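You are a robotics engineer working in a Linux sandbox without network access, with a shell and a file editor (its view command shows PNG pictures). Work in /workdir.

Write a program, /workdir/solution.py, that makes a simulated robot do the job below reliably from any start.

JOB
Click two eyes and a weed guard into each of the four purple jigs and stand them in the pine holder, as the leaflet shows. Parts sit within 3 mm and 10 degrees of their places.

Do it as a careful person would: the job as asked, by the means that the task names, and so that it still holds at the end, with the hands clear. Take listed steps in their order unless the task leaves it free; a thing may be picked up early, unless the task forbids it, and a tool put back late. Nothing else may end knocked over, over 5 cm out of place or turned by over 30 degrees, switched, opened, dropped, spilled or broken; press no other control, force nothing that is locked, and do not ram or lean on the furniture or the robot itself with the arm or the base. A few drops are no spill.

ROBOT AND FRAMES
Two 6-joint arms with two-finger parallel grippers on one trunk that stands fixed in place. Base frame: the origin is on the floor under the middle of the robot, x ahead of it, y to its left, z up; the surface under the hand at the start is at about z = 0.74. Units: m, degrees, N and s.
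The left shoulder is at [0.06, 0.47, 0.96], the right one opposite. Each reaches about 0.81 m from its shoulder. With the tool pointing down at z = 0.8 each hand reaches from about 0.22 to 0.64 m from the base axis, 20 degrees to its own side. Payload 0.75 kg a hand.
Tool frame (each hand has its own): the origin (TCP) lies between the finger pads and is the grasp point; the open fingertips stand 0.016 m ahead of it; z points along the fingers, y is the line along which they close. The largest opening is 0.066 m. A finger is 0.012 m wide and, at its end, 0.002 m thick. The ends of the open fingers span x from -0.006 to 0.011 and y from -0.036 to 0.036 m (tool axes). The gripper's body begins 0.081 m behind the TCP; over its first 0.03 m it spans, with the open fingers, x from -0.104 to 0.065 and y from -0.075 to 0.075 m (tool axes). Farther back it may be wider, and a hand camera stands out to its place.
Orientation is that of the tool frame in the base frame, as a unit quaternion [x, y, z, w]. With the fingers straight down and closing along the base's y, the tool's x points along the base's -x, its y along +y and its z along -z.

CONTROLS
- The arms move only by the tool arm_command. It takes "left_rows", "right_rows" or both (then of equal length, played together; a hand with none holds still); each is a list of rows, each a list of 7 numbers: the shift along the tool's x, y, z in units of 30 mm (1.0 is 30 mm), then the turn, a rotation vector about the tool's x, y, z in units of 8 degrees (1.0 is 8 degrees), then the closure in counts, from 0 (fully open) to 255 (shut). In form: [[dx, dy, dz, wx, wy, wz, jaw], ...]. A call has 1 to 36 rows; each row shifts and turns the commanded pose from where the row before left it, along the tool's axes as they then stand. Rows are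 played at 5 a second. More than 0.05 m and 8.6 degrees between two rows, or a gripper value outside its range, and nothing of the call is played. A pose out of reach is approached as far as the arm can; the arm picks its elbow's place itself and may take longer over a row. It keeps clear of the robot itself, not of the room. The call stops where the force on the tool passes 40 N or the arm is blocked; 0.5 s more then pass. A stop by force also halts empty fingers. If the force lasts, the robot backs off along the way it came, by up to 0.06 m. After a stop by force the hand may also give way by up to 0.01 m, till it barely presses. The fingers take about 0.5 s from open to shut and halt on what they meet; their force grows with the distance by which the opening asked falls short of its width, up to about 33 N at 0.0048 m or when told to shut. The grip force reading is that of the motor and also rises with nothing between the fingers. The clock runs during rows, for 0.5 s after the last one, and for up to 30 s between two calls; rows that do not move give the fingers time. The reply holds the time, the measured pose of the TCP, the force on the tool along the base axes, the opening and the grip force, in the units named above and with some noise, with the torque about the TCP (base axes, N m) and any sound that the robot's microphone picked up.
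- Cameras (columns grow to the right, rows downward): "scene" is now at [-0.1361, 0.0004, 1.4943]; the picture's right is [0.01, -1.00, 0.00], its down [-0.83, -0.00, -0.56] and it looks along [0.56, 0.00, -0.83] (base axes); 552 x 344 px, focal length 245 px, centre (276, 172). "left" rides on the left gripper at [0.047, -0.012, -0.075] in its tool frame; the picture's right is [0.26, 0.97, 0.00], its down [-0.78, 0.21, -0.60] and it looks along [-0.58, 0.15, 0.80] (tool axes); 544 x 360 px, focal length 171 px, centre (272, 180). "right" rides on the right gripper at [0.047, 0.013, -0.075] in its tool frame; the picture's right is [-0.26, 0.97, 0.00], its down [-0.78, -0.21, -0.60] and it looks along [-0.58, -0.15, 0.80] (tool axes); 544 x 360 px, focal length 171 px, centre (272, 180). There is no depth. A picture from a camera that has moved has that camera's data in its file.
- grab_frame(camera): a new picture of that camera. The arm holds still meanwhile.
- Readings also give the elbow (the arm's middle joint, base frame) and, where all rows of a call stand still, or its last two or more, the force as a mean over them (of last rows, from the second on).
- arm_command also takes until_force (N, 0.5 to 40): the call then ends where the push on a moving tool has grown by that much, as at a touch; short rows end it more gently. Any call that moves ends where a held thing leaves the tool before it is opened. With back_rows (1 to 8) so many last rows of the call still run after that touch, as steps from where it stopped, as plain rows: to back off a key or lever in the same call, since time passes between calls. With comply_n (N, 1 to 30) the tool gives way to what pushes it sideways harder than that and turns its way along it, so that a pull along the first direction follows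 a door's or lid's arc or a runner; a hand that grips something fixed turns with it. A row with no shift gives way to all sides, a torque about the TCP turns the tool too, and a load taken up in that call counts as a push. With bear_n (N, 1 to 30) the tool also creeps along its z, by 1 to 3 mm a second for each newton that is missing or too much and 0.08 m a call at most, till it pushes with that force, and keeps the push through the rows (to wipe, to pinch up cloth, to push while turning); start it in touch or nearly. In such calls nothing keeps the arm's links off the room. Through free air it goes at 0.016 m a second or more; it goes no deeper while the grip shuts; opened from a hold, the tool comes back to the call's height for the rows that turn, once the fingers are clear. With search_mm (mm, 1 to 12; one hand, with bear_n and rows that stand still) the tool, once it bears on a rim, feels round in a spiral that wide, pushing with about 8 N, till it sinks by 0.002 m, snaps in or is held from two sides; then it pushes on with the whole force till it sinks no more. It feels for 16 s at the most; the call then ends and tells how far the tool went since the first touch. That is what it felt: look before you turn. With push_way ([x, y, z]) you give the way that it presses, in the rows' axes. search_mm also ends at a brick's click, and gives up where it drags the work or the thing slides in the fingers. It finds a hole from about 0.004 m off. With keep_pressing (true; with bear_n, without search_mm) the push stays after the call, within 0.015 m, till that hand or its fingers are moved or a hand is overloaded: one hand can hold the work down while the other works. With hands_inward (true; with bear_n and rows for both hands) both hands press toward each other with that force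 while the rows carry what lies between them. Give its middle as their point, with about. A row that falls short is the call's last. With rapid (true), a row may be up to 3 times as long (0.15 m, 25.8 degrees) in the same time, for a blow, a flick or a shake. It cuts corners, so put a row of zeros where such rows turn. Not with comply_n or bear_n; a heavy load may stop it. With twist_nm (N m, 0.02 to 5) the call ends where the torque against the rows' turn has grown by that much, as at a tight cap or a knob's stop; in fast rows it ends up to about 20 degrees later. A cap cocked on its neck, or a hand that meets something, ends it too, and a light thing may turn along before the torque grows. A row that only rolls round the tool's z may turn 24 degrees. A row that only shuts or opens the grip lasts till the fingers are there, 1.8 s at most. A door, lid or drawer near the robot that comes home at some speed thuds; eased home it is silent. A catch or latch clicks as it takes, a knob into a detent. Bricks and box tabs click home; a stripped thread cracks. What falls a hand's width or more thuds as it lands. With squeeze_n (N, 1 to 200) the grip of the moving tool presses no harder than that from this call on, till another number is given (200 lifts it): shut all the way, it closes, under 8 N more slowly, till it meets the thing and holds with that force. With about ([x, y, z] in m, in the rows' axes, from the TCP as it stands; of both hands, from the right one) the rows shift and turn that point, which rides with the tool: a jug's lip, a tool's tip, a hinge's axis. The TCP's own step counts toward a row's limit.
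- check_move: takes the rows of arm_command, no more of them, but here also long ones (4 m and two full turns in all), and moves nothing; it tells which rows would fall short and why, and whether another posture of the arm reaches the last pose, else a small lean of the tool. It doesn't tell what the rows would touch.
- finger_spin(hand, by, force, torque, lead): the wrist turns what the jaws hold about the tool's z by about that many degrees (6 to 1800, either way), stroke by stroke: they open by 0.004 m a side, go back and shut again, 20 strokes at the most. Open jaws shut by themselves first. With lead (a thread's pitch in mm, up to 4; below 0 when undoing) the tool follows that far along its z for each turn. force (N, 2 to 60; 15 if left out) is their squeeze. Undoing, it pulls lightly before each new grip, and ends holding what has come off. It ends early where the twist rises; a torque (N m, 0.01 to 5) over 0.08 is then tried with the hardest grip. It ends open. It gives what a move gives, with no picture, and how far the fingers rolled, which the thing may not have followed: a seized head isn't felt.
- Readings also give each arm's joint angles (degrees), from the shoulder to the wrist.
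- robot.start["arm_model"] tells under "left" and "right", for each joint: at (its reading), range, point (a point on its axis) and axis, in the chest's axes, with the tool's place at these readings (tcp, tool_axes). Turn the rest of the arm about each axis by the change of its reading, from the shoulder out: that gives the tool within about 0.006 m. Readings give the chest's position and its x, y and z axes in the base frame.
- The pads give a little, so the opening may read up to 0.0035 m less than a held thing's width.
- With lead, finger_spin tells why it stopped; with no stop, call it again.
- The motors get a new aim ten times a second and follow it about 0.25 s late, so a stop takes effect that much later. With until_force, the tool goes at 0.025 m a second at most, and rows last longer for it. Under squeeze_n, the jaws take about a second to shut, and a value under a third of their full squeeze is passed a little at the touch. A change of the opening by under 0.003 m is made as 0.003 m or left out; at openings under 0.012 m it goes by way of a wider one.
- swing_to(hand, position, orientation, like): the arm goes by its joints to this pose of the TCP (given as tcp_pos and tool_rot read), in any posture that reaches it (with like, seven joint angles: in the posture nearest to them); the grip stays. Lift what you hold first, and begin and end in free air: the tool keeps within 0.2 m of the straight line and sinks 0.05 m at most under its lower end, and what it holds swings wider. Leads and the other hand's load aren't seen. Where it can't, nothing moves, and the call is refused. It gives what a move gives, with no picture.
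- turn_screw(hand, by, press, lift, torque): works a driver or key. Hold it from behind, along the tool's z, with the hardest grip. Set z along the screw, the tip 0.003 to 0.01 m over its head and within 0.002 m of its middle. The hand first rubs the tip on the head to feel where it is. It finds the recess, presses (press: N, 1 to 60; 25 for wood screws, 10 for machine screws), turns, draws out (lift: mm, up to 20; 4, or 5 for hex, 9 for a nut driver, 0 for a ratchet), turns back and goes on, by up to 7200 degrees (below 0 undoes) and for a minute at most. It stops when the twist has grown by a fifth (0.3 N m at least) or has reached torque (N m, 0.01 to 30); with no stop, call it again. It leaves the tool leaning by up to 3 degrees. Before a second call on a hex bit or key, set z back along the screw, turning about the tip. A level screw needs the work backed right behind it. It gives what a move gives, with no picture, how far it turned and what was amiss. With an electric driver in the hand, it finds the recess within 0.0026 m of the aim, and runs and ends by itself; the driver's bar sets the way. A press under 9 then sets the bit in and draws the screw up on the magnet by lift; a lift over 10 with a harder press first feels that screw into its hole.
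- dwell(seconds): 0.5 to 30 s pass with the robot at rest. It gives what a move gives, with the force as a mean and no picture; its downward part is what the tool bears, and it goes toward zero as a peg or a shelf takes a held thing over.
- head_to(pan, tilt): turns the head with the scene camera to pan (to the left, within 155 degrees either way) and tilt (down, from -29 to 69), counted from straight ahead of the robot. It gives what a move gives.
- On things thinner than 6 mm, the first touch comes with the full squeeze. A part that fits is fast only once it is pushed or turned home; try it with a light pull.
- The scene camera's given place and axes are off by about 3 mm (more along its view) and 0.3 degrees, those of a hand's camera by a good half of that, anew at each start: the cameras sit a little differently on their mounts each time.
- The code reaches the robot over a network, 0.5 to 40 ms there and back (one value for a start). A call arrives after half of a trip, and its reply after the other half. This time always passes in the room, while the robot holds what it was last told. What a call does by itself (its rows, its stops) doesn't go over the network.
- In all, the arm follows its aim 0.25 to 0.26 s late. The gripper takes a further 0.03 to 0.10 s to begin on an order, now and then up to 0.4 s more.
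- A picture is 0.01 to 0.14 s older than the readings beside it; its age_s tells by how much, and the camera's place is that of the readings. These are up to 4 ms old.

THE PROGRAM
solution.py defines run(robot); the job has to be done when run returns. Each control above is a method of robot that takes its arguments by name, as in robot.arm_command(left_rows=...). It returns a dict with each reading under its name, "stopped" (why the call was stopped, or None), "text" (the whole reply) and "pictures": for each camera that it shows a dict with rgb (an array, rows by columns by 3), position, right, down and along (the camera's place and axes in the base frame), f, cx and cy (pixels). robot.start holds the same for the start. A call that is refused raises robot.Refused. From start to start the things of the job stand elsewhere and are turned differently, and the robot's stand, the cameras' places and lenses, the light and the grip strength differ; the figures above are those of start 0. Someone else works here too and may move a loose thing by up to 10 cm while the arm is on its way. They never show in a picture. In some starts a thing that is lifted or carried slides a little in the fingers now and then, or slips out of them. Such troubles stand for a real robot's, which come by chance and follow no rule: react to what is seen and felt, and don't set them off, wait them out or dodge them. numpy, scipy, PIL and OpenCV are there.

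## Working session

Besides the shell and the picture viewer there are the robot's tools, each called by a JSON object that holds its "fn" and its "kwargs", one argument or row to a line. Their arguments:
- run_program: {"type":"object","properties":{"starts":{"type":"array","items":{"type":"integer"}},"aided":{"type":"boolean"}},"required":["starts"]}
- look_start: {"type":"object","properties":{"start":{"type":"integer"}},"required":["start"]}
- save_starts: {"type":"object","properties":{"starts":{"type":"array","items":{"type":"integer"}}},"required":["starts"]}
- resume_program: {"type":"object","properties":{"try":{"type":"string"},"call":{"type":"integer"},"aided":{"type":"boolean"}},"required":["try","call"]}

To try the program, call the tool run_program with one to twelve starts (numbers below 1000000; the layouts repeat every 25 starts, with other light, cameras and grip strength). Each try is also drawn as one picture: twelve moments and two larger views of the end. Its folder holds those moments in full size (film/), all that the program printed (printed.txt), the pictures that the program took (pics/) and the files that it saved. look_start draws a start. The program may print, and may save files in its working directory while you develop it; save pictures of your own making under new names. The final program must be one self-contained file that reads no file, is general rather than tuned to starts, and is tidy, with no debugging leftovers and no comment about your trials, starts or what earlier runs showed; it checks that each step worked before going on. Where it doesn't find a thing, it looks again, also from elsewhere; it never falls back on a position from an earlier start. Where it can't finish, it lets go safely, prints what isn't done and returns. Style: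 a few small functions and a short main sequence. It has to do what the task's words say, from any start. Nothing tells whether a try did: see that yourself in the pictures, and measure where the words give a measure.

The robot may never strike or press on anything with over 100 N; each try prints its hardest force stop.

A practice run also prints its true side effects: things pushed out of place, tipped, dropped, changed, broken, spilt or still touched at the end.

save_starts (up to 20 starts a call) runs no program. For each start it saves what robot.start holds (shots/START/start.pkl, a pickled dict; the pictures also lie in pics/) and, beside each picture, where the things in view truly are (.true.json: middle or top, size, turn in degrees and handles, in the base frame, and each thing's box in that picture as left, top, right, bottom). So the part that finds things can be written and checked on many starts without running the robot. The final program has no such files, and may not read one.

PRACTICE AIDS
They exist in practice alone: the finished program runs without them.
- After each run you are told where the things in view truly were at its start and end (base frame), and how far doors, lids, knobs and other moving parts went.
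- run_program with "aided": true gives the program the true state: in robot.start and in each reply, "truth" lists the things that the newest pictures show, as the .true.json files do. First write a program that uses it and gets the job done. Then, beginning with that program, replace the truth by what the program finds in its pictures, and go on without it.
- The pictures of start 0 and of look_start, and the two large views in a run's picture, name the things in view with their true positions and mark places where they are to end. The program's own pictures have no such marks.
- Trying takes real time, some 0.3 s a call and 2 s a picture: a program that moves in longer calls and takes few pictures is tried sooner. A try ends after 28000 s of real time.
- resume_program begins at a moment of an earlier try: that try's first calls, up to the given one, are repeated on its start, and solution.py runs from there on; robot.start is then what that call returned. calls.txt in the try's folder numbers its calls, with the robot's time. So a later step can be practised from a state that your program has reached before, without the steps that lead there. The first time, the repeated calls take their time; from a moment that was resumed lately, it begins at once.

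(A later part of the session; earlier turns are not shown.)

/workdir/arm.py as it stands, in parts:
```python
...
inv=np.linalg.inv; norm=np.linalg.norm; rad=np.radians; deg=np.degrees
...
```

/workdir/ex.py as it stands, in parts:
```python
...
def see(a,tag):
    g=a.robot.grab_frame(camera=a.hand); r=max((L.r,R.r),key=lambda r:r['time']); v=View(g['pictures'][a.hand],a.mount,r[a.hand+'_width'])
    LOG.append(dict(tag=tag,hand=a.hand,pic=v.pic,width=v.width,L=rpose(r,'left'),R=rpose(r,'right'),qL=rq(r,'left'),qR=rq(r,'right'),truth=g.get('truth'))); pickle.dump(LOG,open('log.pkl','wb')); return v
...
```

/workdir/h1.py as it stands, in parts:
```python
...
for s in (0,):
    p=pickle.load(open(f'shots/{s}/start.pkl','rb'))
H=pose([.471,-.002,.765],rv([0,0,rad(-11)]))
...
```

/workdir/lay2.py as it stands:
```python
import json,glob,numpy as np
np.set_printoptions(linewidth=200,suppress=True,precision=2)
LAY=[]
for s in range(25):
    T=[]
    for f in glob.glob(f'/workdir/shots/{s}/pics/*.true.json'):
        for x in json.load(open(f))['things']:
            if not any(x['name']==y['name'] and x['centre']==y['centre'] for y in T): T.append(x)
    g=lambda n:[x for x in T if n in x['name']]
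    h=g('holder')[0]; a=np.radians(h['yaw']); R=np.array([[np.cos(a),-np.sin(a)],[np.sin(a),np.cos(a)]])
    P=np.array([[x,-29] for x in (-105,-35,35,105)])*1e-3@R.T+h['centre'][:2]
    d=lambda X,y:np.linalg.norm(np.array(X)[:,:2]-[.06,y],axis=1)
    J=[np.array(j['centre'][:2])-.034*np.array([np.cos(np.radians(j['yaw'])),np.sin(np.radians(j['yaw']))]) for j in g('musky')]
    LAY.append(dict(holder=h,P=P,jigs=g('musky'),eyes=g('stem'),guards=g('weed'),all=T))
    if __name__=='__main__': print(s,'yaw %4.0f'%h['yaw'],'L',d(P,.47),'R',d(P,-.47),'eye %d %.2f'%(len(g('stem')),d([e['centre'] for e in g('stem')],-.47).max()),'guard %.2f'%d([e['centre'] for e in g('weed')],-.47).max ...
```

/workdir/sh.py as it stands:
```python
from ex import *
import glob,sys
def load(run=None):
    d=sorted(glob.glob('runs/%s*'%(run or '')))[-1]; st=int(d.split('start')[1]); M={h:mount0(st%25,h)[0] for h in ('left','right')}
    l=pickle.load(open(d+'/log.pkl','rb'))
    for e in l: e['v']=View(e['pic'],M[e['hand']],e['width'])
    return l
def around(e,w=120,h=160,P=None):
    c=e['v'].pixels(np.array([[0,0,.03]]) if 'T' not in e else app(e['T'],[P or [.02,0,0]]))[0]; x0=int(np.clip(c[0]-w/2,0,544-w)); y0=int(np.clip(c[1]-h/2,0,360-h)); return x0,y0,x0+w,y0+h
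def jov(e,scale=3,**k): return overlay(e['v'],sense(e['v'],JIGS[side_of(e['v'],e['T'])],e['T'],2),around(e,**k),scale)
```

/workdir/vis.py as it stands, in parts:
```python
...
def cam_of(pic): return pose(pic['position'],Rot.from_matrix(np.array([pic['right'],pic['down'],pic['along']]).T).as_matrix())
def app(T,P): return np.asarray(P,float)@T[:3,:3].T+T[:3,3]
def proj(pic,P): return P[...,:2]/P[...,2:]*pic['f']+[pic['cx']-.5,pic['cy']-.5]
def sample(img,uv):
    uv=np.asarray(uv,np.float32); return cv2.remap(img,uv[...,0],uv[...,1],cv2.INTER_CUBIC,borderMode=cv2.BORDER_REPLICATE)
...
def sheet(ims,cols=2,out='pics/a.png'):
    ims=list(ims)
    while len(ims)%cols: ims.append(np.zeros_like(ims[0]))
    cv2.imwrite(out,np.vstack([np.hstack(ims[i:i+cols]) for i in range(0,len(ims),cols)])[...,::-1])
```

View /workdir/pics/a.png

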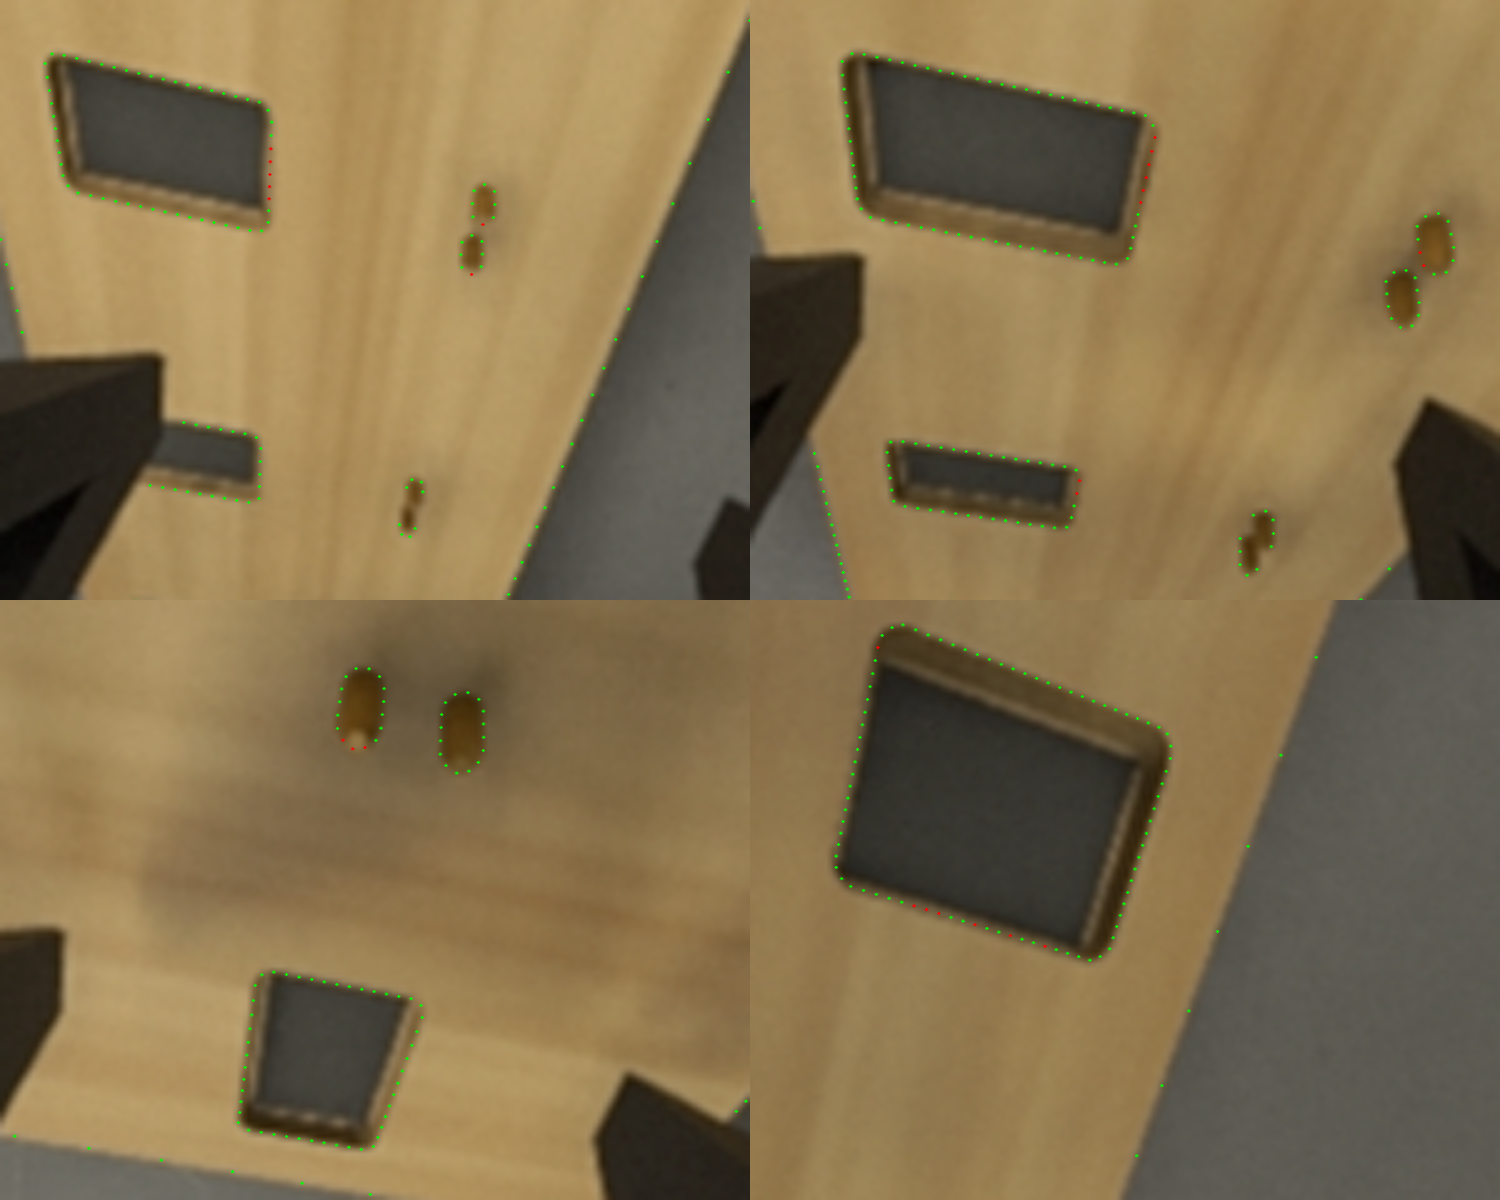

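```bash
cd /workdir; sed -i 's/np.array(X)\[:,:2\]-\[.06,y\]/np.array(X if len(X) else [[.06,y]])[:,:2]-[.06,y]/; s/\[x,-29\]/[x,-27.2]/' lay2.py; python lay2.py
```

```text
0 yaw  -11 L [0.57 0.62 0.67 0.73] R [0.55 0.58 0.62 0.66] eye 8 0.49 guard 0.55 jig 0.36 0.47 []
1 yaw -119 L [0.57 0.58 0.6  0.63] R [0.75 0.68 0.61 0.54] eye 8 0.45 guard 0.51 jig 0.35 0.48 []
2 yaw -179 L [0.56 0.5  0.45 0.4 ] R [0.8  0.76 0.73 0.7 ] eye 8 0.50 guard 0.55 jig 0.29 0.39 []
3 yaw   42 L [0.64 0.63 0.63 0.64] R [0.55 0.62 0.69 0.76] eye 7 0.46 guard 0.54 jig 0.36 0.49 []
4 yaw   51 L [0.58 0.57 0.57 0.57] R [0.59 0.66 0.73 0.8 ] eye 8 0.54 guard 0.59 jig 0.37 0.50 []
5 yaw -169 L [0.71 0.66 0.61 0.56] R [0.86 0.8  0.75 0.69] eye 0 0.00 guard 0.00 jig 0.47 0.59 []
6 yaw   77 L [0.77 0.73 0.71 0.68] R [0.69 0.74 0.8  0.86] eye 8 0.52 guard 0.59 jig 0.43 0.56 []
7 yaw -167 L [0.71 0.67 0.63 0.6 ] R [0.75 0.69 0.63 0.58] eye 8 0.51 guard 0.58 jig 0.40 0.54 []
8 yaw   78 L [0.67 0.64 0.61 0.59] R [0.67 0.73 0.8  0.86] eye 8 0.51 guard 0.57 jig 0.32 0.46 []
9 yaw   12 L [0.58 0.61 0.65 0.7 ] R [0.61 0.66 0.72 0.78] eye 8 0.55 guard 0.61 jig 0.42 0.56 []
10 yaw  126 L [0.76 0.69 0.62 0.56] R [0.69 0.69 0.7  0.72] eye 8 0.50 guard 0.57 jig 0.45 0.59 []
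11 yaw   81 L [0.74 0.7  0.67 0.64] R [0.67 0.72 0.78 0.84] eye 4 0.48 guard 0.58 jig 0.42 0.55 []
12 yaw   34 L [0.6  0.61 0.62 0.64] R [0.55 0.62 0.69 0.75] eye 8 0.45 guard 0.52 jig 0.37 0.50 []
13 yaw  150 L [0.74 0.67 0.6  0.53] R [0.73 0.71 0.69 0.68] eye 4 0.45 guard 0.56 jig 0.42 0.55 []
14 yaw  -83 L [0.54 0.59 0.64 0.7 ] R [0.78 0.73 0.68 0.64] eye 7 0.50 guard 0.57 jig 0.40 0.54 []
15 yaw  -99 L [0.61 0.64 0.68 0.72] R [0.79 0.74 0.68 0.62] eye 6 0.49 guard 0.57 jig 0.43 0.57 []
16 yaw  -58 L [0.41 0.48 0.55 0.62] R [0.66 0.62 0.59 0.56] eye 8 0.42 guard 0.48 jig 0.27 0.40 []
17 yaw  163 L [0.72 0.66 0.6  0.55] R [0.68 0.65 0.62 0.59] eye 8 0.45 guard 0.52 jig 0.37 0.50 []
18 yaw -159 L [0.67 0.63 0.6  0.58] R [0.79 0.72 0.66 0.6 ] eye 4 0.51 guard 0.59 jig 0.43 0.57 []
19 yaw   23 L [0.52 0.53 0.56 0.59] R [0.58 0.64 0.7  0.76] eye 8 0.50 guard 0.54 jig 0.28 0.42 []
20 yaw  171 L [0.64 0.57 0.51 0.45] R [0.82 0.78 0.75 0.73] eye 7 0.51 guard 0.57 jig 0.33 0.46 []
21 yaw  -23 L [0.54 0.61 0.67 0.74] R [0.65 0.67 0.69 0.72] eye 8 0.58 guard 0.64 jig 0.44 0.58 []
22 yaw  -18 L [0.57 0.63 0.69 0.75] R [0.62 0.65 0.68 0.71] eye 7 0.53 guard 0.60 jig 0.46 0.59 []
23 yaw   76 L [0.7  0.66 0.62 0.6 ] R [0.6  0.66 0.72 0.78] eye 4 0.48 guard 0.60 jig 0.43 0.57 []
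24 yaw -151 L [0.65 0.62 0.59 0.58] R [0.81 0.75 0.68 0.62] eye 3 0.45 guard 0.59 jig 0.38 0.51 []
```

```bash
cd /workdir; cat > s1.py <<'E'
from sh import *
def topview(pic,z,res=.004):
    x,y=np.meshgrid(np.arange(.95,.15,-res),np.arange(.65,-.65,-res),indexing='ij')
    return sample(pic['rgb'],proj(pic,app(inv(cam_of(pic)),np.stack([x,y,0*x+z],-1))))
ims=[]
for s in range(25):
    st=pickle.load(open(f'shots/{s}/start.pkl','rb')); im=topview(st['pictures']['scene'],.745).copy(); cv2.putText(im,str(s),(2,14),0,.5,(255,255,0)); 
    for x in (.3,.4,.5,.6,.7,.8): cv2.line(im,(0,int((.95-x)/.004)),(6,int((.95-x)/.004)),(0,255,0))
    ims.append(im)
sheet(ims,5)
E
python s1.py
```

```text
(no output)
```

View /workdir/pics/a.png

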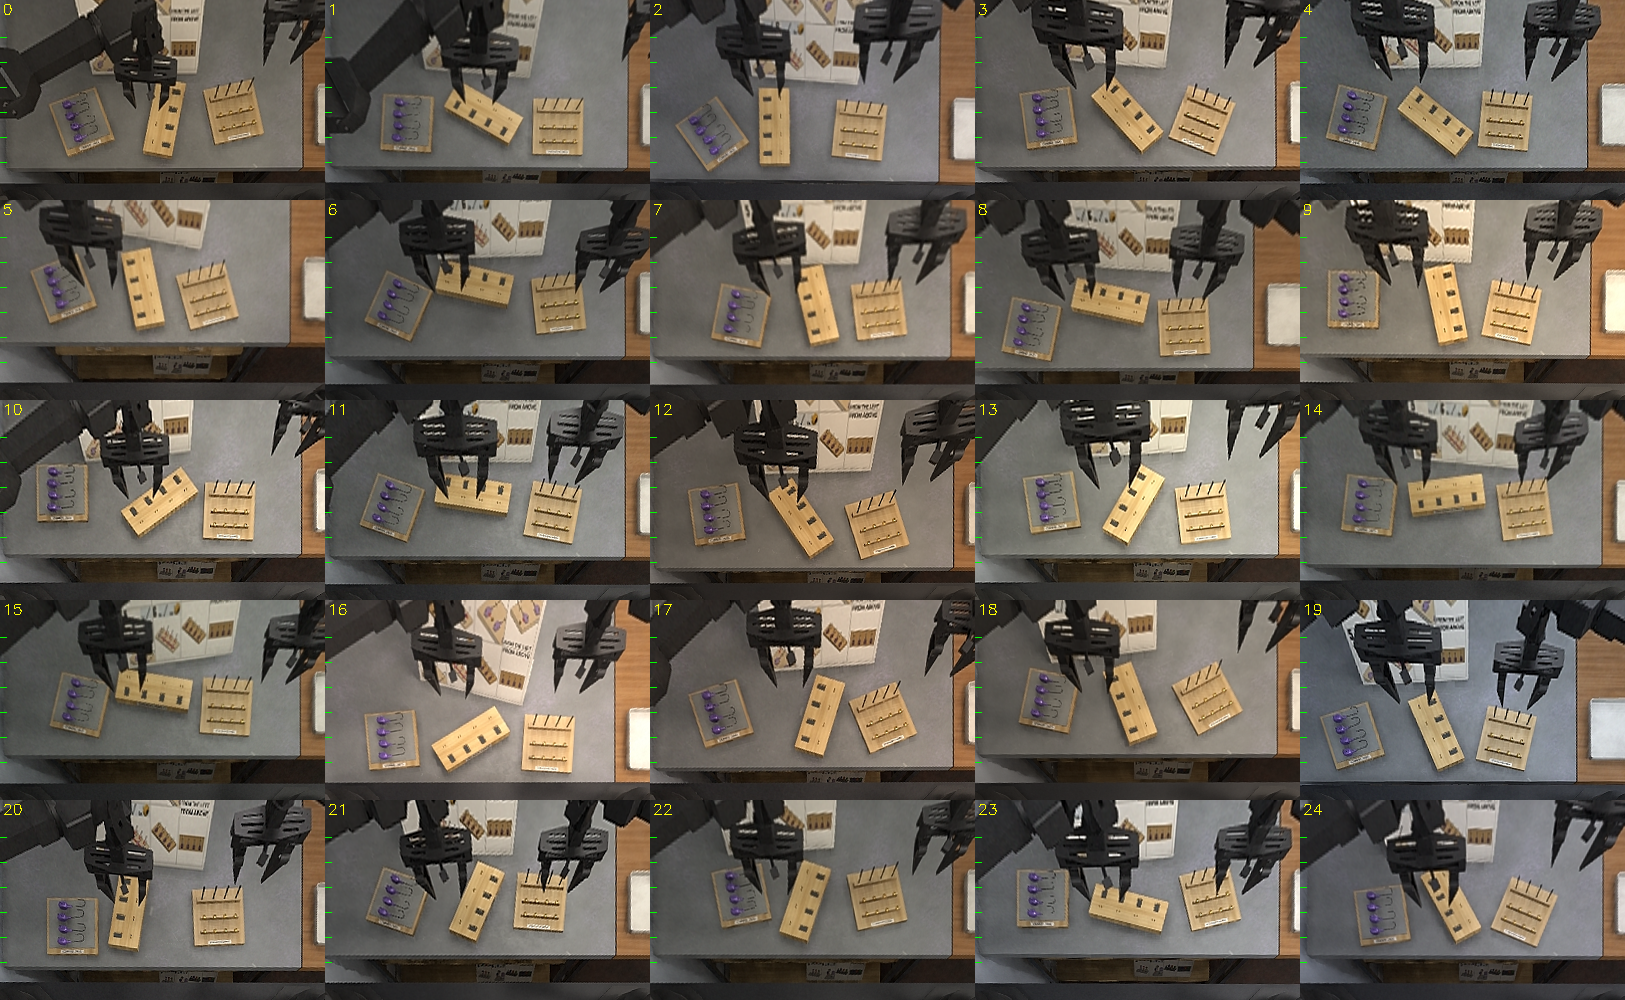

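```bash
cd /workdir && ls && wc -l *.py && cat arm.py
```

```text
an1.py
an2.py
arm.py
b1.py
b2.py
build.py
ex.py
exp1.py
exp2.py
exp3.py
exp4.py
f1.py
f2.py
f3.py
fric.pkl
h1.py
j1.py
j2.py
j3.py
jig1.pkl
jig2.pkl
jm.py
kin.py
lay.py
lay2.py
mont.py
pics
plt.py
runs
s1.py
sh.py
shots
solution.py
st.py
start0
t1.pkl
trk.py
vis.py
   10 an1.py
    8 an2.py
  132 arm.py
   35 b1.py
    9 b2.py
    7 build.py
   54 ex.py
   20 exp1.py
   19 exp2.py
   13 exp3.py
   18 exp4.py
   12 f1.py
   63 f2.py
   49 f3.py
   45 h1.py
    4 j1.py
   22 j2.py
   26 j3.py
   22 jm.py
   39 kin.py
   15 lay.py
   15 lay2.py
   20 mont.py
   19 plt.py
   10 s1.py
   10 sh.py
  354 solution.py
    2 st.py
  105 trk.py
   23 vis.py
 1180 total
import numpy as np, pickle, time, cv2
from scipy.spatial.transform import Rotation as Rot
inv=np.linalg.inv; norm=np.linalg.norm; rad=np.radians; deg=np.degrees
def unit(v): return np.asarray(v,float)/norm(v)
def pose(p=(0,0,0),R=np.eye(3)):
    T=np.eye(4); T[:3,:3]=R; T[:3,3]=p; return T
def rv(v): return cv2.Rodrigues(np.asarray(v,float))[0]
def logr(R): return Rot.from_matrix(R).as_rotvec()
DOWN=np.diag([-1.,1,-1])
def ori(yaw=0,pitch=0,spin=0):
    return rv([0,0,rad(yaw)])@rv([0,-rad(pitch),0])@rv([0,0,rad(spin)])@DOWN
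def gap(A,B): return np.r_[B[:3,3]-A[:3,3],logr(B[:3,:3]@A[:3,:3].T)]
def step(A,d): return pose(A[:3,3]+d[:3],rv(d[3:])@A[:3,:3])
USED=[0,1,3,4,5,6]
AM={'left': {'at': [55.4, 33.42, 0.0, 60.34, 0.02, 87.11, 55.29], 'range': [[-175.0, 175.0], [-104.0, 70.0], [0.0, 0.0], [2.0, 178.0], [-175.0, 175.0], [-105.0, 126.0], [-175.0, 175.0]], 'point': [[0.06, 0.47, -0.048], [0.06, 0.47, 0.0], [0.06, 0.47, 0.0], [0.1821, 0.2931, 0.2176], [0.2954, 0.1288, 0.2045], [0.3521, 0.0467, 0.1979], [0.3511, 0.048, 0.0932]], 'axis': [[0.0, 0.0, -1.0], [0.8231, 0.5679, 0.0], [0.0, 0.0, 0.0], [0.8231, 0.5679, 0.0], [-0.5667, 0.8213, 0.0656], [0.8231, 0.5679, -0.0003], [0.0089, -0.0124, 0.9999]], 'slides': [False, False, False, False, False, False, False], 'tcp': [0.3504, 0.0491, -0.0018], 'tool_axes': [[-1.0, 0.001, 0.0081], [0.0011, 0.9999, 0.0123], [-0.0081, 0.0124, -0.9999]]}, 'right': {'at': [26.93, 7.59, 0.0, 87.93, 0.1, 85.13, 26.76], 'range': [[-175.0, 175.0], [-104.0, 70.0], [0.0, 0.0], [2.0, 178.0], [-175.0, 175.0], [-105.0, 126.0], [-175.0, 175.0]], 'point': [[0.06, -0.47, -0.0481], [0.06, -0.47, 0.0], [0.06, -0.47, 0.0], [0.1479, -0.4253, 0.2895], [0.3254, -0.3352, 0.2703], [0.4142, -0.2901, 0.2607], [0.413, -0.2905, 0.1559]], 'axis': [[0.0, 0.0, 1.0], [-0.4529, 0.8916, 0.0], [0.0, 0.0, 0.0], [-0.4529, 0.8916, 0.0], [0.8874, 0.4508, -0.0962], [-0.4527, 0.8917, 0.0018], [-0.0109, -0.0036, -0.9999]], 'slides': [False, False, False, False, False, False, False], 'tcp': [0.4121, -0.2908, 0.0609], 'tool_axes': [[-0.9999, -0.0019, 0.0101], [-0.002, 1.0, -0.0035], [-0.0101, -0.0036, -0.9999]]}}
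class Kin:
    def __init__(s,start,hand):
        m=start.get('arm_model',AM)[hand]
        s.q0=rad(m['at'])[USED]; s.pt=np.array(m['point'])[USED]+[0,0,0.96]
        a=np.array(m['axis'])[USED]; s.ax=a/norm(a,axis=1)[:,None]
        s.lim=rad(m['range'])[USED]
        s.T0=pose(np.array(m['tcp'])+[0,0,0.96],Rot.from_matrix(np.array(m['tool_axes']).T).as_matrix())
    def fk(s,q,jac=False):
        T=np.eye(4); A=[];P=[]
        for a,p,d in zip(s.ax,s.pt,q-s.q0):
            A.append(T[:3,:3]@a); P.append(T[:3,:3]@p+T[:3,3])
            R=rv(a*d); T=T@pose(p-R@p,R)
        T=T@s.T0
        if not jac: return T
        A=np.array(A);P=np.array(P)
        return T,np.vstack([np.cross(A,T[:3,3]-P).T,A.T])
    def ik(s,T,q):
        q=np.array(q,float)
        for i in range(40):
            F,J=s.fk(q,True); e=gap(F,T)
            if np.abs(e).max()<1e-6: break
            d=np.linalg.solve(J.T@J+1e-5*np.eye(6),J.T@e); q+=d*min(1,0.3/np.abs(d).max())
        return q
    def postures(s,T):
        w=T[:3,3]-0.2*T[:3,2]-s.pt[1]; out=[]
        for q3,q4 in ((0,1),(0,-1),(1.5,1),(-1.5,1)):
            q=s.ik(T,[np.arctan2(w[1],w[0])*s.ax[0][2],0.4,1.6,q3,q4,0])
            if np.abs(gap(s.fk(q),T)).max()<1e-4: break
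        else: return []
        for v in (q,q*[1,1,1,1,-1,1]+[0,0,0,np.pi,0,np.pi]):
            v=(v+np.pi)%(2*np.pi)-np.pi
            if np.all(v>s.lim[:,0]+0.05) and np.all(v<s.lim[:,1]-0.05): out.append(v)
        return out
def rpose(r,h): return pose(r[h+'_tcp_pos'],Rot.from_quat(r[h+'_tool_rot']).as_matrix())
def rq(r,h): return rad(r[h+'_joint angles'])[USED]
def row(A,B,jaw):
    D=inv(A)@B
    return list(map(float,np.r_[D[:3,3]/0.03,deg(logr(D[:3,:3]))/8,jaw]))
NOISE=np.diag([2e-4]*3+[rad(0.2)]*3)**2
EDGE_SD=rad([0.03,0.2,0.1,0.05,0.05,0.05])
class Arm(Kin):
    def __init__(s,robot,hand):
        super().__init__(robot.start,hand); s.robot=robot; s.hand=hand; s.jaw=0
        s.r=robot.start; s.q=rq(s.r,hand); s.c=s.q+s.band(s.q)[0]
        s.edge=np.zeros((2,6)); s.P=np.diag(np.r_[np.full(6,1e-3),EDGE_SD,EDGE_SD]**2)
    def band(s,q):
        T,J=s.fk(q,True); Jz=J[2]; Jw=Jz+np.cross(J[3:].T,-0.2*T[:3,2])[:,2]; Jx=np.cross(J[3:].T,T[:3,0])[:,2]
        mid=np.array([0,0.65,0.75,2.14,1.0,0])*Jz+np.array([0,2.0,0.31,0,0,0])*Jw+np.array([0,0,0,-.06,-.16,-.09])*Jx
        mid[1]-=0.27*np.sin(q[1]+0.19)
        w=np.array([0.16,0.45+1.5*abs(Jw[1]),0.39,0.13,0.23,0.14])
        return rad(mid),rad(w)
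    @property
    def T(s): return s.fk(s.q)
    def observe(s):
        T,J=s.fk(s.q,True); H=np.hstack([J,np.zeros((6,12))])
        G=s.P@H.T@inv(H@s.P@H.T+NOISE); dx=G@gap(T,rpose(s.r,s.hand))
        s.q=s.q+dx[:6]; s.edge+=dx[6:].reshape(2,6); s.P=(np.eye(18)-G@H)@s.P
    def resync(s):
        s.q=s.ik(rpose(s.r,s.hand),rq(s.r,s.hand))
        s.edge*=0.0; s.P=np.diag(np.r_[np.full(6,2e-3),EDGE_SD,EDGE_SD]**2)
    def swing(s,q):
        c=q+s.band(q)[0]; C=s.fk(c)
        s.r=s.robot.swing_to(hand=s.hand,position=C[:3,3].tolist(),orientation=Rot.from_matrix(C[:3,:3]).as_quat().tolist(),like=np.insert(deg(c),2,0).tolist())
        s.c=c; s.resync()
        if np.abs(s.q-q).max()>0.1: print('swing off',deg(q).round(),deg(s.q).round(),s.r['stopped']); s.c=s.ik(C,s.q)
    def fly(s,T):
        qs=sorted(s.postures(T),key=lambda q:np.abs(q-s.q).sum())
        for q in qs:
            try: s.swing(q); return True
            except s.robot.Refused as e: print('refused',deg(q).round(),e)
        print('no way',T[:3,3]); return False
    def play(s,cs,**kw):
        rows=[];C=s.fk(s.c)
        for c in cs:
            N=s.fk(c); d=gap(C,N); n=int(max(norm(d[:3])/0.045,norm(d[3:])/rad(8)))+1
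            rows+=[row(step(C,d*i/n),step(C,d*(i+1)/n),s.jaw) for i in range(n)]; C=N
        for i in range(0,len(rows),36):
            s.r=s.robot.arm_command(**{s.hand+'_rows':rows[i:i+36]},**kw)
            if s.r['stopped']: print('STOPPED',s.r['stopped'])
        s.c=cs[-1]
    def move(s,T,speed=0.03,hold=2,centre=True):
        A=s.T; d=gap(A,T); n=int(max(norm(d[:3])/speed,norm(d[3:])/rad(6)))+1
        q=s.q; cs=[]; sign=np.zeros(6)
        for i in range(1,n+1):
            qn=s.ik(step(A,d*i/n),q); dq=qn-q; q=qn
            sign=np.where(np.abs(dq)>rad(0.015),np.sign(dq),sign)
            mid,w=s.band(q); e=np.where(sign>0,s.edge[0]+w,np.where(sign<0,s.edge[1]-w,s.edge.mean(0)))
            cs.append(q+mid+e)
        cs+=[cs[-1]]*hold
        if centre: cs.append(q+mid+s.edge.mean(0))
        s.play(cs)
        far=np.abs(q-s.q).max()
        F=np.eye(18)
        for j in np.flatnonzero(sign): F[j,j]=0; F[j,(6 if sign[j]>0 else 12)+j]=-1
        s.P[6:,6:]+=np.diag(np.r_[EDGE_SD,EDGE_SD]**2)*min(1,0.02+far)
        s.P=F@s.P@F.T; s.P[:6,:6]+=np.diag(rad([.08,.1,.1,.15,.15,.15]))**2; s.q=q
        s.observe()
    def go(s,T,tol=1e-3,tries=4,**kw):
        for i in range(tries):
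            s.move(T,**kw); e=gap(s.T,T)
            if norm(e[:3])<tol and norm(e[3:])<rad(0.7): break
        return i+1
    def grip(s,width,n=4,**kw):
        s.jaw=float(np.clip(255*(1-width/0.066),0,255)); s.play([s.c]*n,**kw); return s.r[s.hand+'_width']
    def look(s): return s.robot.grab_frame(camera=s.hand)['pictures'][s.hand]

def ray(pic,uv): return unit(pic['along']+pic['right']*(uv[0]-pic['cx'])/pic['f']+pic['down']*(uv[1]-pic['cy'])/pic['f'])
def on_plane(pic,uv,z):
    r=ray(pic,uv); return pic['position']+r*(z-pic['position'][2])/r[2]
def purple(pic):
    f=cv2.GaussianBlur(pic['rgb'].astype(np.float32),(0,0),0.8)+8
    return (np.log(f[...,2]/f[...,1])>0.3)&(f[...,0]>f[...,1])

def frame(z,x):
    z=unit(z); x=unit(x-np.dot(x,z)*z); return np.array([x,np.cross(z,x),z]).T
def hold(a):
    a.resync(); w=a.r[a.hand+'_width']; a.jaw=255 if a.r[a.hand+'_grip_force']>5 else 255*max(0,1-w/0.066); a.swing(a.q)
```

```bash
cd /workdir && cat vis.py trk.py
```

```text
from arm import *
def cam_of(pic): return pose(pic['position'],Rot.from_matrix(np.array([pic['right'],pic['down'],pic['along']]).T).as_matrix())
def app(T,P): return np.asarray(P,float)@T[:3,:3].T+T[:3,3]
def proj(pic,P): return P[...,:2]/P[...,2:]*pic['f']+[pic['cx']-.5,pic['cy']-.5]
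def sample(img,uv):
    uv=np.asarray(uv,np.float32); return cv2.remap(img,uv[...,0],uv[...,1],cv2.INTER_CUBIC,borderMode=cv2.BORDER_REPLICATE)
def find_edge(img,uv,n,reach):
    t=np.arange(-reach-1,reach+1.01,.25)
    p=sample(img,uv[:,None]+n[:,None]*t[None,:,None]); g=p[:,6:]-p[:,:-6]; t=t[3:-3]
    k=np.clip(g.argmax(1),1,len(t)-2); i=np.arange(len(k)); a,b,c=g[i,k-1],g[i,k],g[i,k+1]
    return t[k]+.25*np.clip((a-c)/(2*(a-2*b+c)-1e-9),-1,1),b
def draw(pic,sets,crop=None,scale=4,gamma=0.7,rot=False):
    im=np.clip(255*(pic['rgb']/255.)**gamma,0,255).astype(np.uint8)
    x0,y0,x1,y1=crop or (0,0,im.shape[1],im.shape[0])
    im=cv2.resize(im[y0:y1,x0:x1],None,fx=scale,fy=scale,interpolation=cv2.INTER_CUBIC)
    for uv,c in zip(sets,[(0,255,0),(255,0,0),(0,200,255),(255,255,0),(255,0,255),(255,255,255)]*5):
        for u in np.reshape(uv,(-1,2)):
            if np.abs(u).max()<3000: cv2.circle(im,tuple(np.round(((u-[x0,y0]+.5)*scale-.5)*16).astype(int).tolist()),14,c,-1,cv2.LINE_AA,4)
    return im[::-1,::-1].copy() if rot else im
def sheet(ims,cols=2,out='pics/a.png'):
    ims=list(ims)
    while len(ims)%cols: ims.append(np.zeros_like(ims[0]))
    cv2.imwrite(out,np.vstack([np.hstack(ims[i:i+cols]) for i in range(0,len(ims),cols)])[...,::-1])
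from vis import *
MM=1e-3
FINGER=np.array([[13.7,12.8,-10],[8.7,.3,16.2],[-1.3,-.1,15.3],[-10.3,2.4,-10]])*MM
def finger(side,width): return (FINGER+[0,width/2,0])*[1,side,1]
def finger_solids(side,width):
    near,a,b,far=FINGER; back=b+2.6*(far-b)
    blade=[a,b,a+2.6*(near-a),back,back+[0,.05,0]]
    root=[[.017,.006,-.03],[.017,.04,-.03],[.02,.04,-.06],[-.015,.04,-.09],[-.02,.004,-.09],back]
    return [(np.array(p)+[0,width/2,0])*[1,side,1] for p in (blade,root)]
def lathe(profile,n=36):
    a=np.linspace(0,2*np.pi,n,endpoint=False)
    return np.vstack([np.c_[r*np.cos(a),r*np.sin(a),np.full(n,z)] for r,z in profile])*MM
def box(x0,x1,y0,y1,z0,z1): return np.array([[x,y,z] for x in (x0,x1) for y in (y0,y1) for z in (z0,z1)])*MM
def cover(poly,uv):
    e=np.roll(poly,-1,0)-poly; n=np.c_[e[:,1],-e[:,0]]/(norm(e,axis=1)[:,None]+1e-9)
    return -(uv@n.T-(poly*n).sum(1)).max(1)
class View:
    def __init__(s,pic,mount,width):
        s.pic=pic; s.mount=mount; s.width=width
        r,g,b=np.moveaxis(cv2.GaussianBlur(pic['rgb'].astype(np.float32),(0,0),.6),2,0)
        s.tint={'dark':-(r+g+b)/3,'gold':g-1.5*b,'purple':b+.3*r-1.4*g,'wood':r-1.1*b,'hole':-r}
        s.fingers=[s.hull(P)[1] for k in (-1,1) for P in finger_solids(k,width)]
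    def pixels(s,P):
        C=(P-s.mount[:3,3])@s.mount[:3,:3]; C[...,2]=np.maximum(C[...,2],.004); return proj(s.pic,C)
    def hull(s,P):
        uv=s.pixels(P); i=cv2.convexHull(uv.astype(np.float32),returnPoints=False)[:,0]; return i,uv[i]
    def outline(s,P,spacing=2.5,most=150):
        i,uv=s.hull(P); j=np.roll(i,-1); e=np.roll(uv,-1,0)-uv; l=norm(e,axis=1); end=np.cumsum(l)
        n=int(np.clip(end[-1]/spacing,8,most)); at=(np.arange(n)+.5)*end[-1]/n; k=np.searchsorted(end,at)
        return i[k],j[k],(1-(end[k]-at)/l[k])[:,None],np.c_[e[k,1],-e[k,0]]/l[k,None]
    def clear(s,uv,polys=(),margin=2.):
        h,w=s.tint['dark'].shape; ok=(uv>3).all(1)&(uv<[w-4,h-4]).all(1)
        for p in s.fingers: ok&=cover(p,uv)<-2.5
        for p in polys: ok&=cover(p,uv)<-margin
        return ok
    def profile(s,tint,uv,n,reach,ridge=False):
        t=np.arange(-reach-2,reach+2.01,.25); p=sample(s.tint[tint],uv[:,None]+n[:,None]*t[None,:,None])
        g=p[:,8:-8]-np.maximum(p[:,:-16],p[:,16:]) if ridge else p[:,4:-12]-p[:,12:-4]; t=t[8:-8]
        k=g.argmax(1); inner=(k>0)&(k<len(t)-1); k=np.clip(k,1,len(t)-2); i=np.arange(len(k)); a,b,c=g[i,k-1],g[i,k],g[i,k+1]
        return t[k]+.25*np.clip((a-c)/(2*(a-2*b+c)-1e-9),-1,1),b*inner
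def calibrate(pic,mount,width=0.0659):
    v=View(pic,mount.copy(),width); P=[];Q=[]
    for side in (-1,1):
        F=finger(side,width)
        for a,b,ts in zip(F,F[1:],(np.linspace(-.1,.92,14),np.linspace(.25,.75,5),np.linspace(.1,1.6,14))):
            P.append(a+ts[:,None]*(b-a)); Q.append(P[-1]-side*1e-4*unit(b-a))
    P=np.vstack(P);Q=np.vstack(Q)
    for reach in (9,7,5,3,2,2):
        uv=v.pixels(P); t=v.pixels(Q)-uv; n=np.c_[t[:,1],-t[:,0]]/norm(t,axis=1)[:,None]
        o,b=v.profile('dark',uv,n,reach); o+=.2
        J=np.array([((v.pixels(P-e)-uv)*n).sum(1) for e in 1e-4*np.eye(3)]).T/1e-4
        w=(b>10)/(1+(o/(.2*reach))**2)/.25**2
        v.mount[:3,3]+=np.linalg.solve(J.T@(J*w[:,None])+np.eye(3)/.002**2,J.T@(w*o))
    return v.mount,np.mean((np.abs(o)<.6)&(b>10))
def sense(v,parts,T,reach):
    """parts: (name, cloud, tint, names of the parts that hide it); returns samples"""
    W={p[0]:app(T,p[1]) for p in parts}; polys={}; out=[]
    for k,(name,cloud,tint,hid) in enumerate(parts):
        if tint is None: continue
        P=W[name]
        if tint=='wire':
            i=np.arange(len(P)-1); j=i+1; t=np.full((len(i),1),.5); e=np.diff(v.pixels(P),axis=0); n=np.c_[e[:,1],-e[:,0]]/(norm(e,axis=1)[:,None]+1e-9)
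        else: i,j,t,n=v.outline(P)
        X=P[i]*(1-t)+P[j]*t; uv=v.pixels(X)
        for h in hid:
            if h not in polys: polys[h]=v.hull(W[h])[1]
        ok=v.clear(uv,[polys[h] for h in hid])
        if not ok.any(): continue
        o,b=v.profile('dark' if tint=='wire' else tint,uv[ok],n[ok],reach,tint=='wire')
        out.append(dict(k=k,i=i[ok],j=j[ok],t=t[ok],n=n[ok],X=X[ok],uv=uv[ok],o=o,b=b))
    return out
def cat(S,key): return np.concatenate([s[key] for s in S])
def pose_jac(v,X,n,origin):
    uv=v.pixels(X); G=np.array([((v.pixels(X+e)-uv)*n).sum(1) for e in 1e-5*np.eye(3)]).T/1e-5
    return np.hstack([G,np.cross(X-origin,G)])
def weight(o,b,reach,floor=6): return np.clip(b/floor-1,0,1)/(1+(o/(.25*reach))**2)**2/.4**2
def track(v,parts,T,sd=(.01,.1),reaches=(8,6,4,3,2,2,2)):
    prior=T; info=np.diag(1/np.repeat(sd,3)**2) if np.ndim(sd)==1 else inv(sd)
    for reach in reaches:
        S=sense(v,parts,T,reach); o=cat(S,'o'); b=cat(S,'b'); J=pose_jac(v,cat(S,'X'),cat(S,'n'),T[:3,3]); e=gap(T,prior); d=np.zeros(6)
        for k in (3,2,1):
            w=weight(o-J@d,b,reach*k); H=J.T@(J*w[:,None])+info; d=np.linalg.solve(H,J.T@(w*o)+info@e)
        T=step(T,d)
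    return T,inv(H),S
def overlay(v,S,crop=None,scale=3,rot=True,gamma=.7):
    m=cat(S,'uv'); o=cat(S,'o'); ok=(np.abs(o)<.8)&(cat(S,'b')>8)
    return draw(v.pic,[m[ok],m[~ok]],crop,scale,gamma,rot)
def bundle(views,shape,x,Ts,sdx,reaches=(4,3,3,2,2,2,2),link=None,sdT=(.01,.1)):
    x0=x.copy(); nx=len(x); N=nx+6*len(views); T0=list(Ts); Ts=list(Ts)
    for reach in reaches:
        H=np.zeros((N,N)); g=np.zeros(N); res=[]; out=[]
        for m,v in enumerate(views):
            parts=shape(x,m); alt=[shape(x+e,m) for e in .01*np.eye(nx)]; T=Ts[m]
            S=sense(v,parts,T,reach); o=cat(S,'o'); J=pose_jac(v,cat(S,'X'),cat(S,'n'),T[:3,3]); G=J[:,:3]@T[:3,:3]
            pts=lambda ps:np.vstack([ps[s['k']][1][s['i']]*(1-s['t'])+ps[s['k']][1][s['j']]*s['t'] for s in S]); X=pts(parts)
            J=np.hstack([np.array([((pts(a)-X)*G).sum(1)/.01 for a in alt]).T,J]); w=weight(o,cat(S,'b'),reach*1.3)
            ix=np.r_[:nx,nx+6*m:nx+6*m+6]; H[np.ix_(ix,ix)]+=J.T@(J*w[:,None]); g[ix]+=J.T@(w*o); res.append(np.median(np.abs(o))); out.append(S)
        pw=1/np.r_[np.broadcast_to(sdx,nx),np.tile(np.repeat(sdT,3),len(views))]**2
        H+=np.diag(pw); d=np.linalg.solve(H,g+pw*np.concatenate([x0-x]+[gap(a,b) for a,b in zip(Ts,T0)]))
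        x=x+d[:nx]; Ts=[step(T,d[nx+6*m:nx+6*m+6]) for m,T in enumerate(Ts)]
    print('res',np.round(res,2))
    return x,np.sqrt(np.diag(inv(H)))[:nx],Ts,out
def mount0(s,h):
    st=pickle.load(open(f'shots/{s}/start.pkl','rb')); p=st['pictures'][h]; return calibrate(p,inv(rpose(st,h))@cam_of(p))
np.set_printoptions(linewidth=200,suppress=True,precision=2)
```

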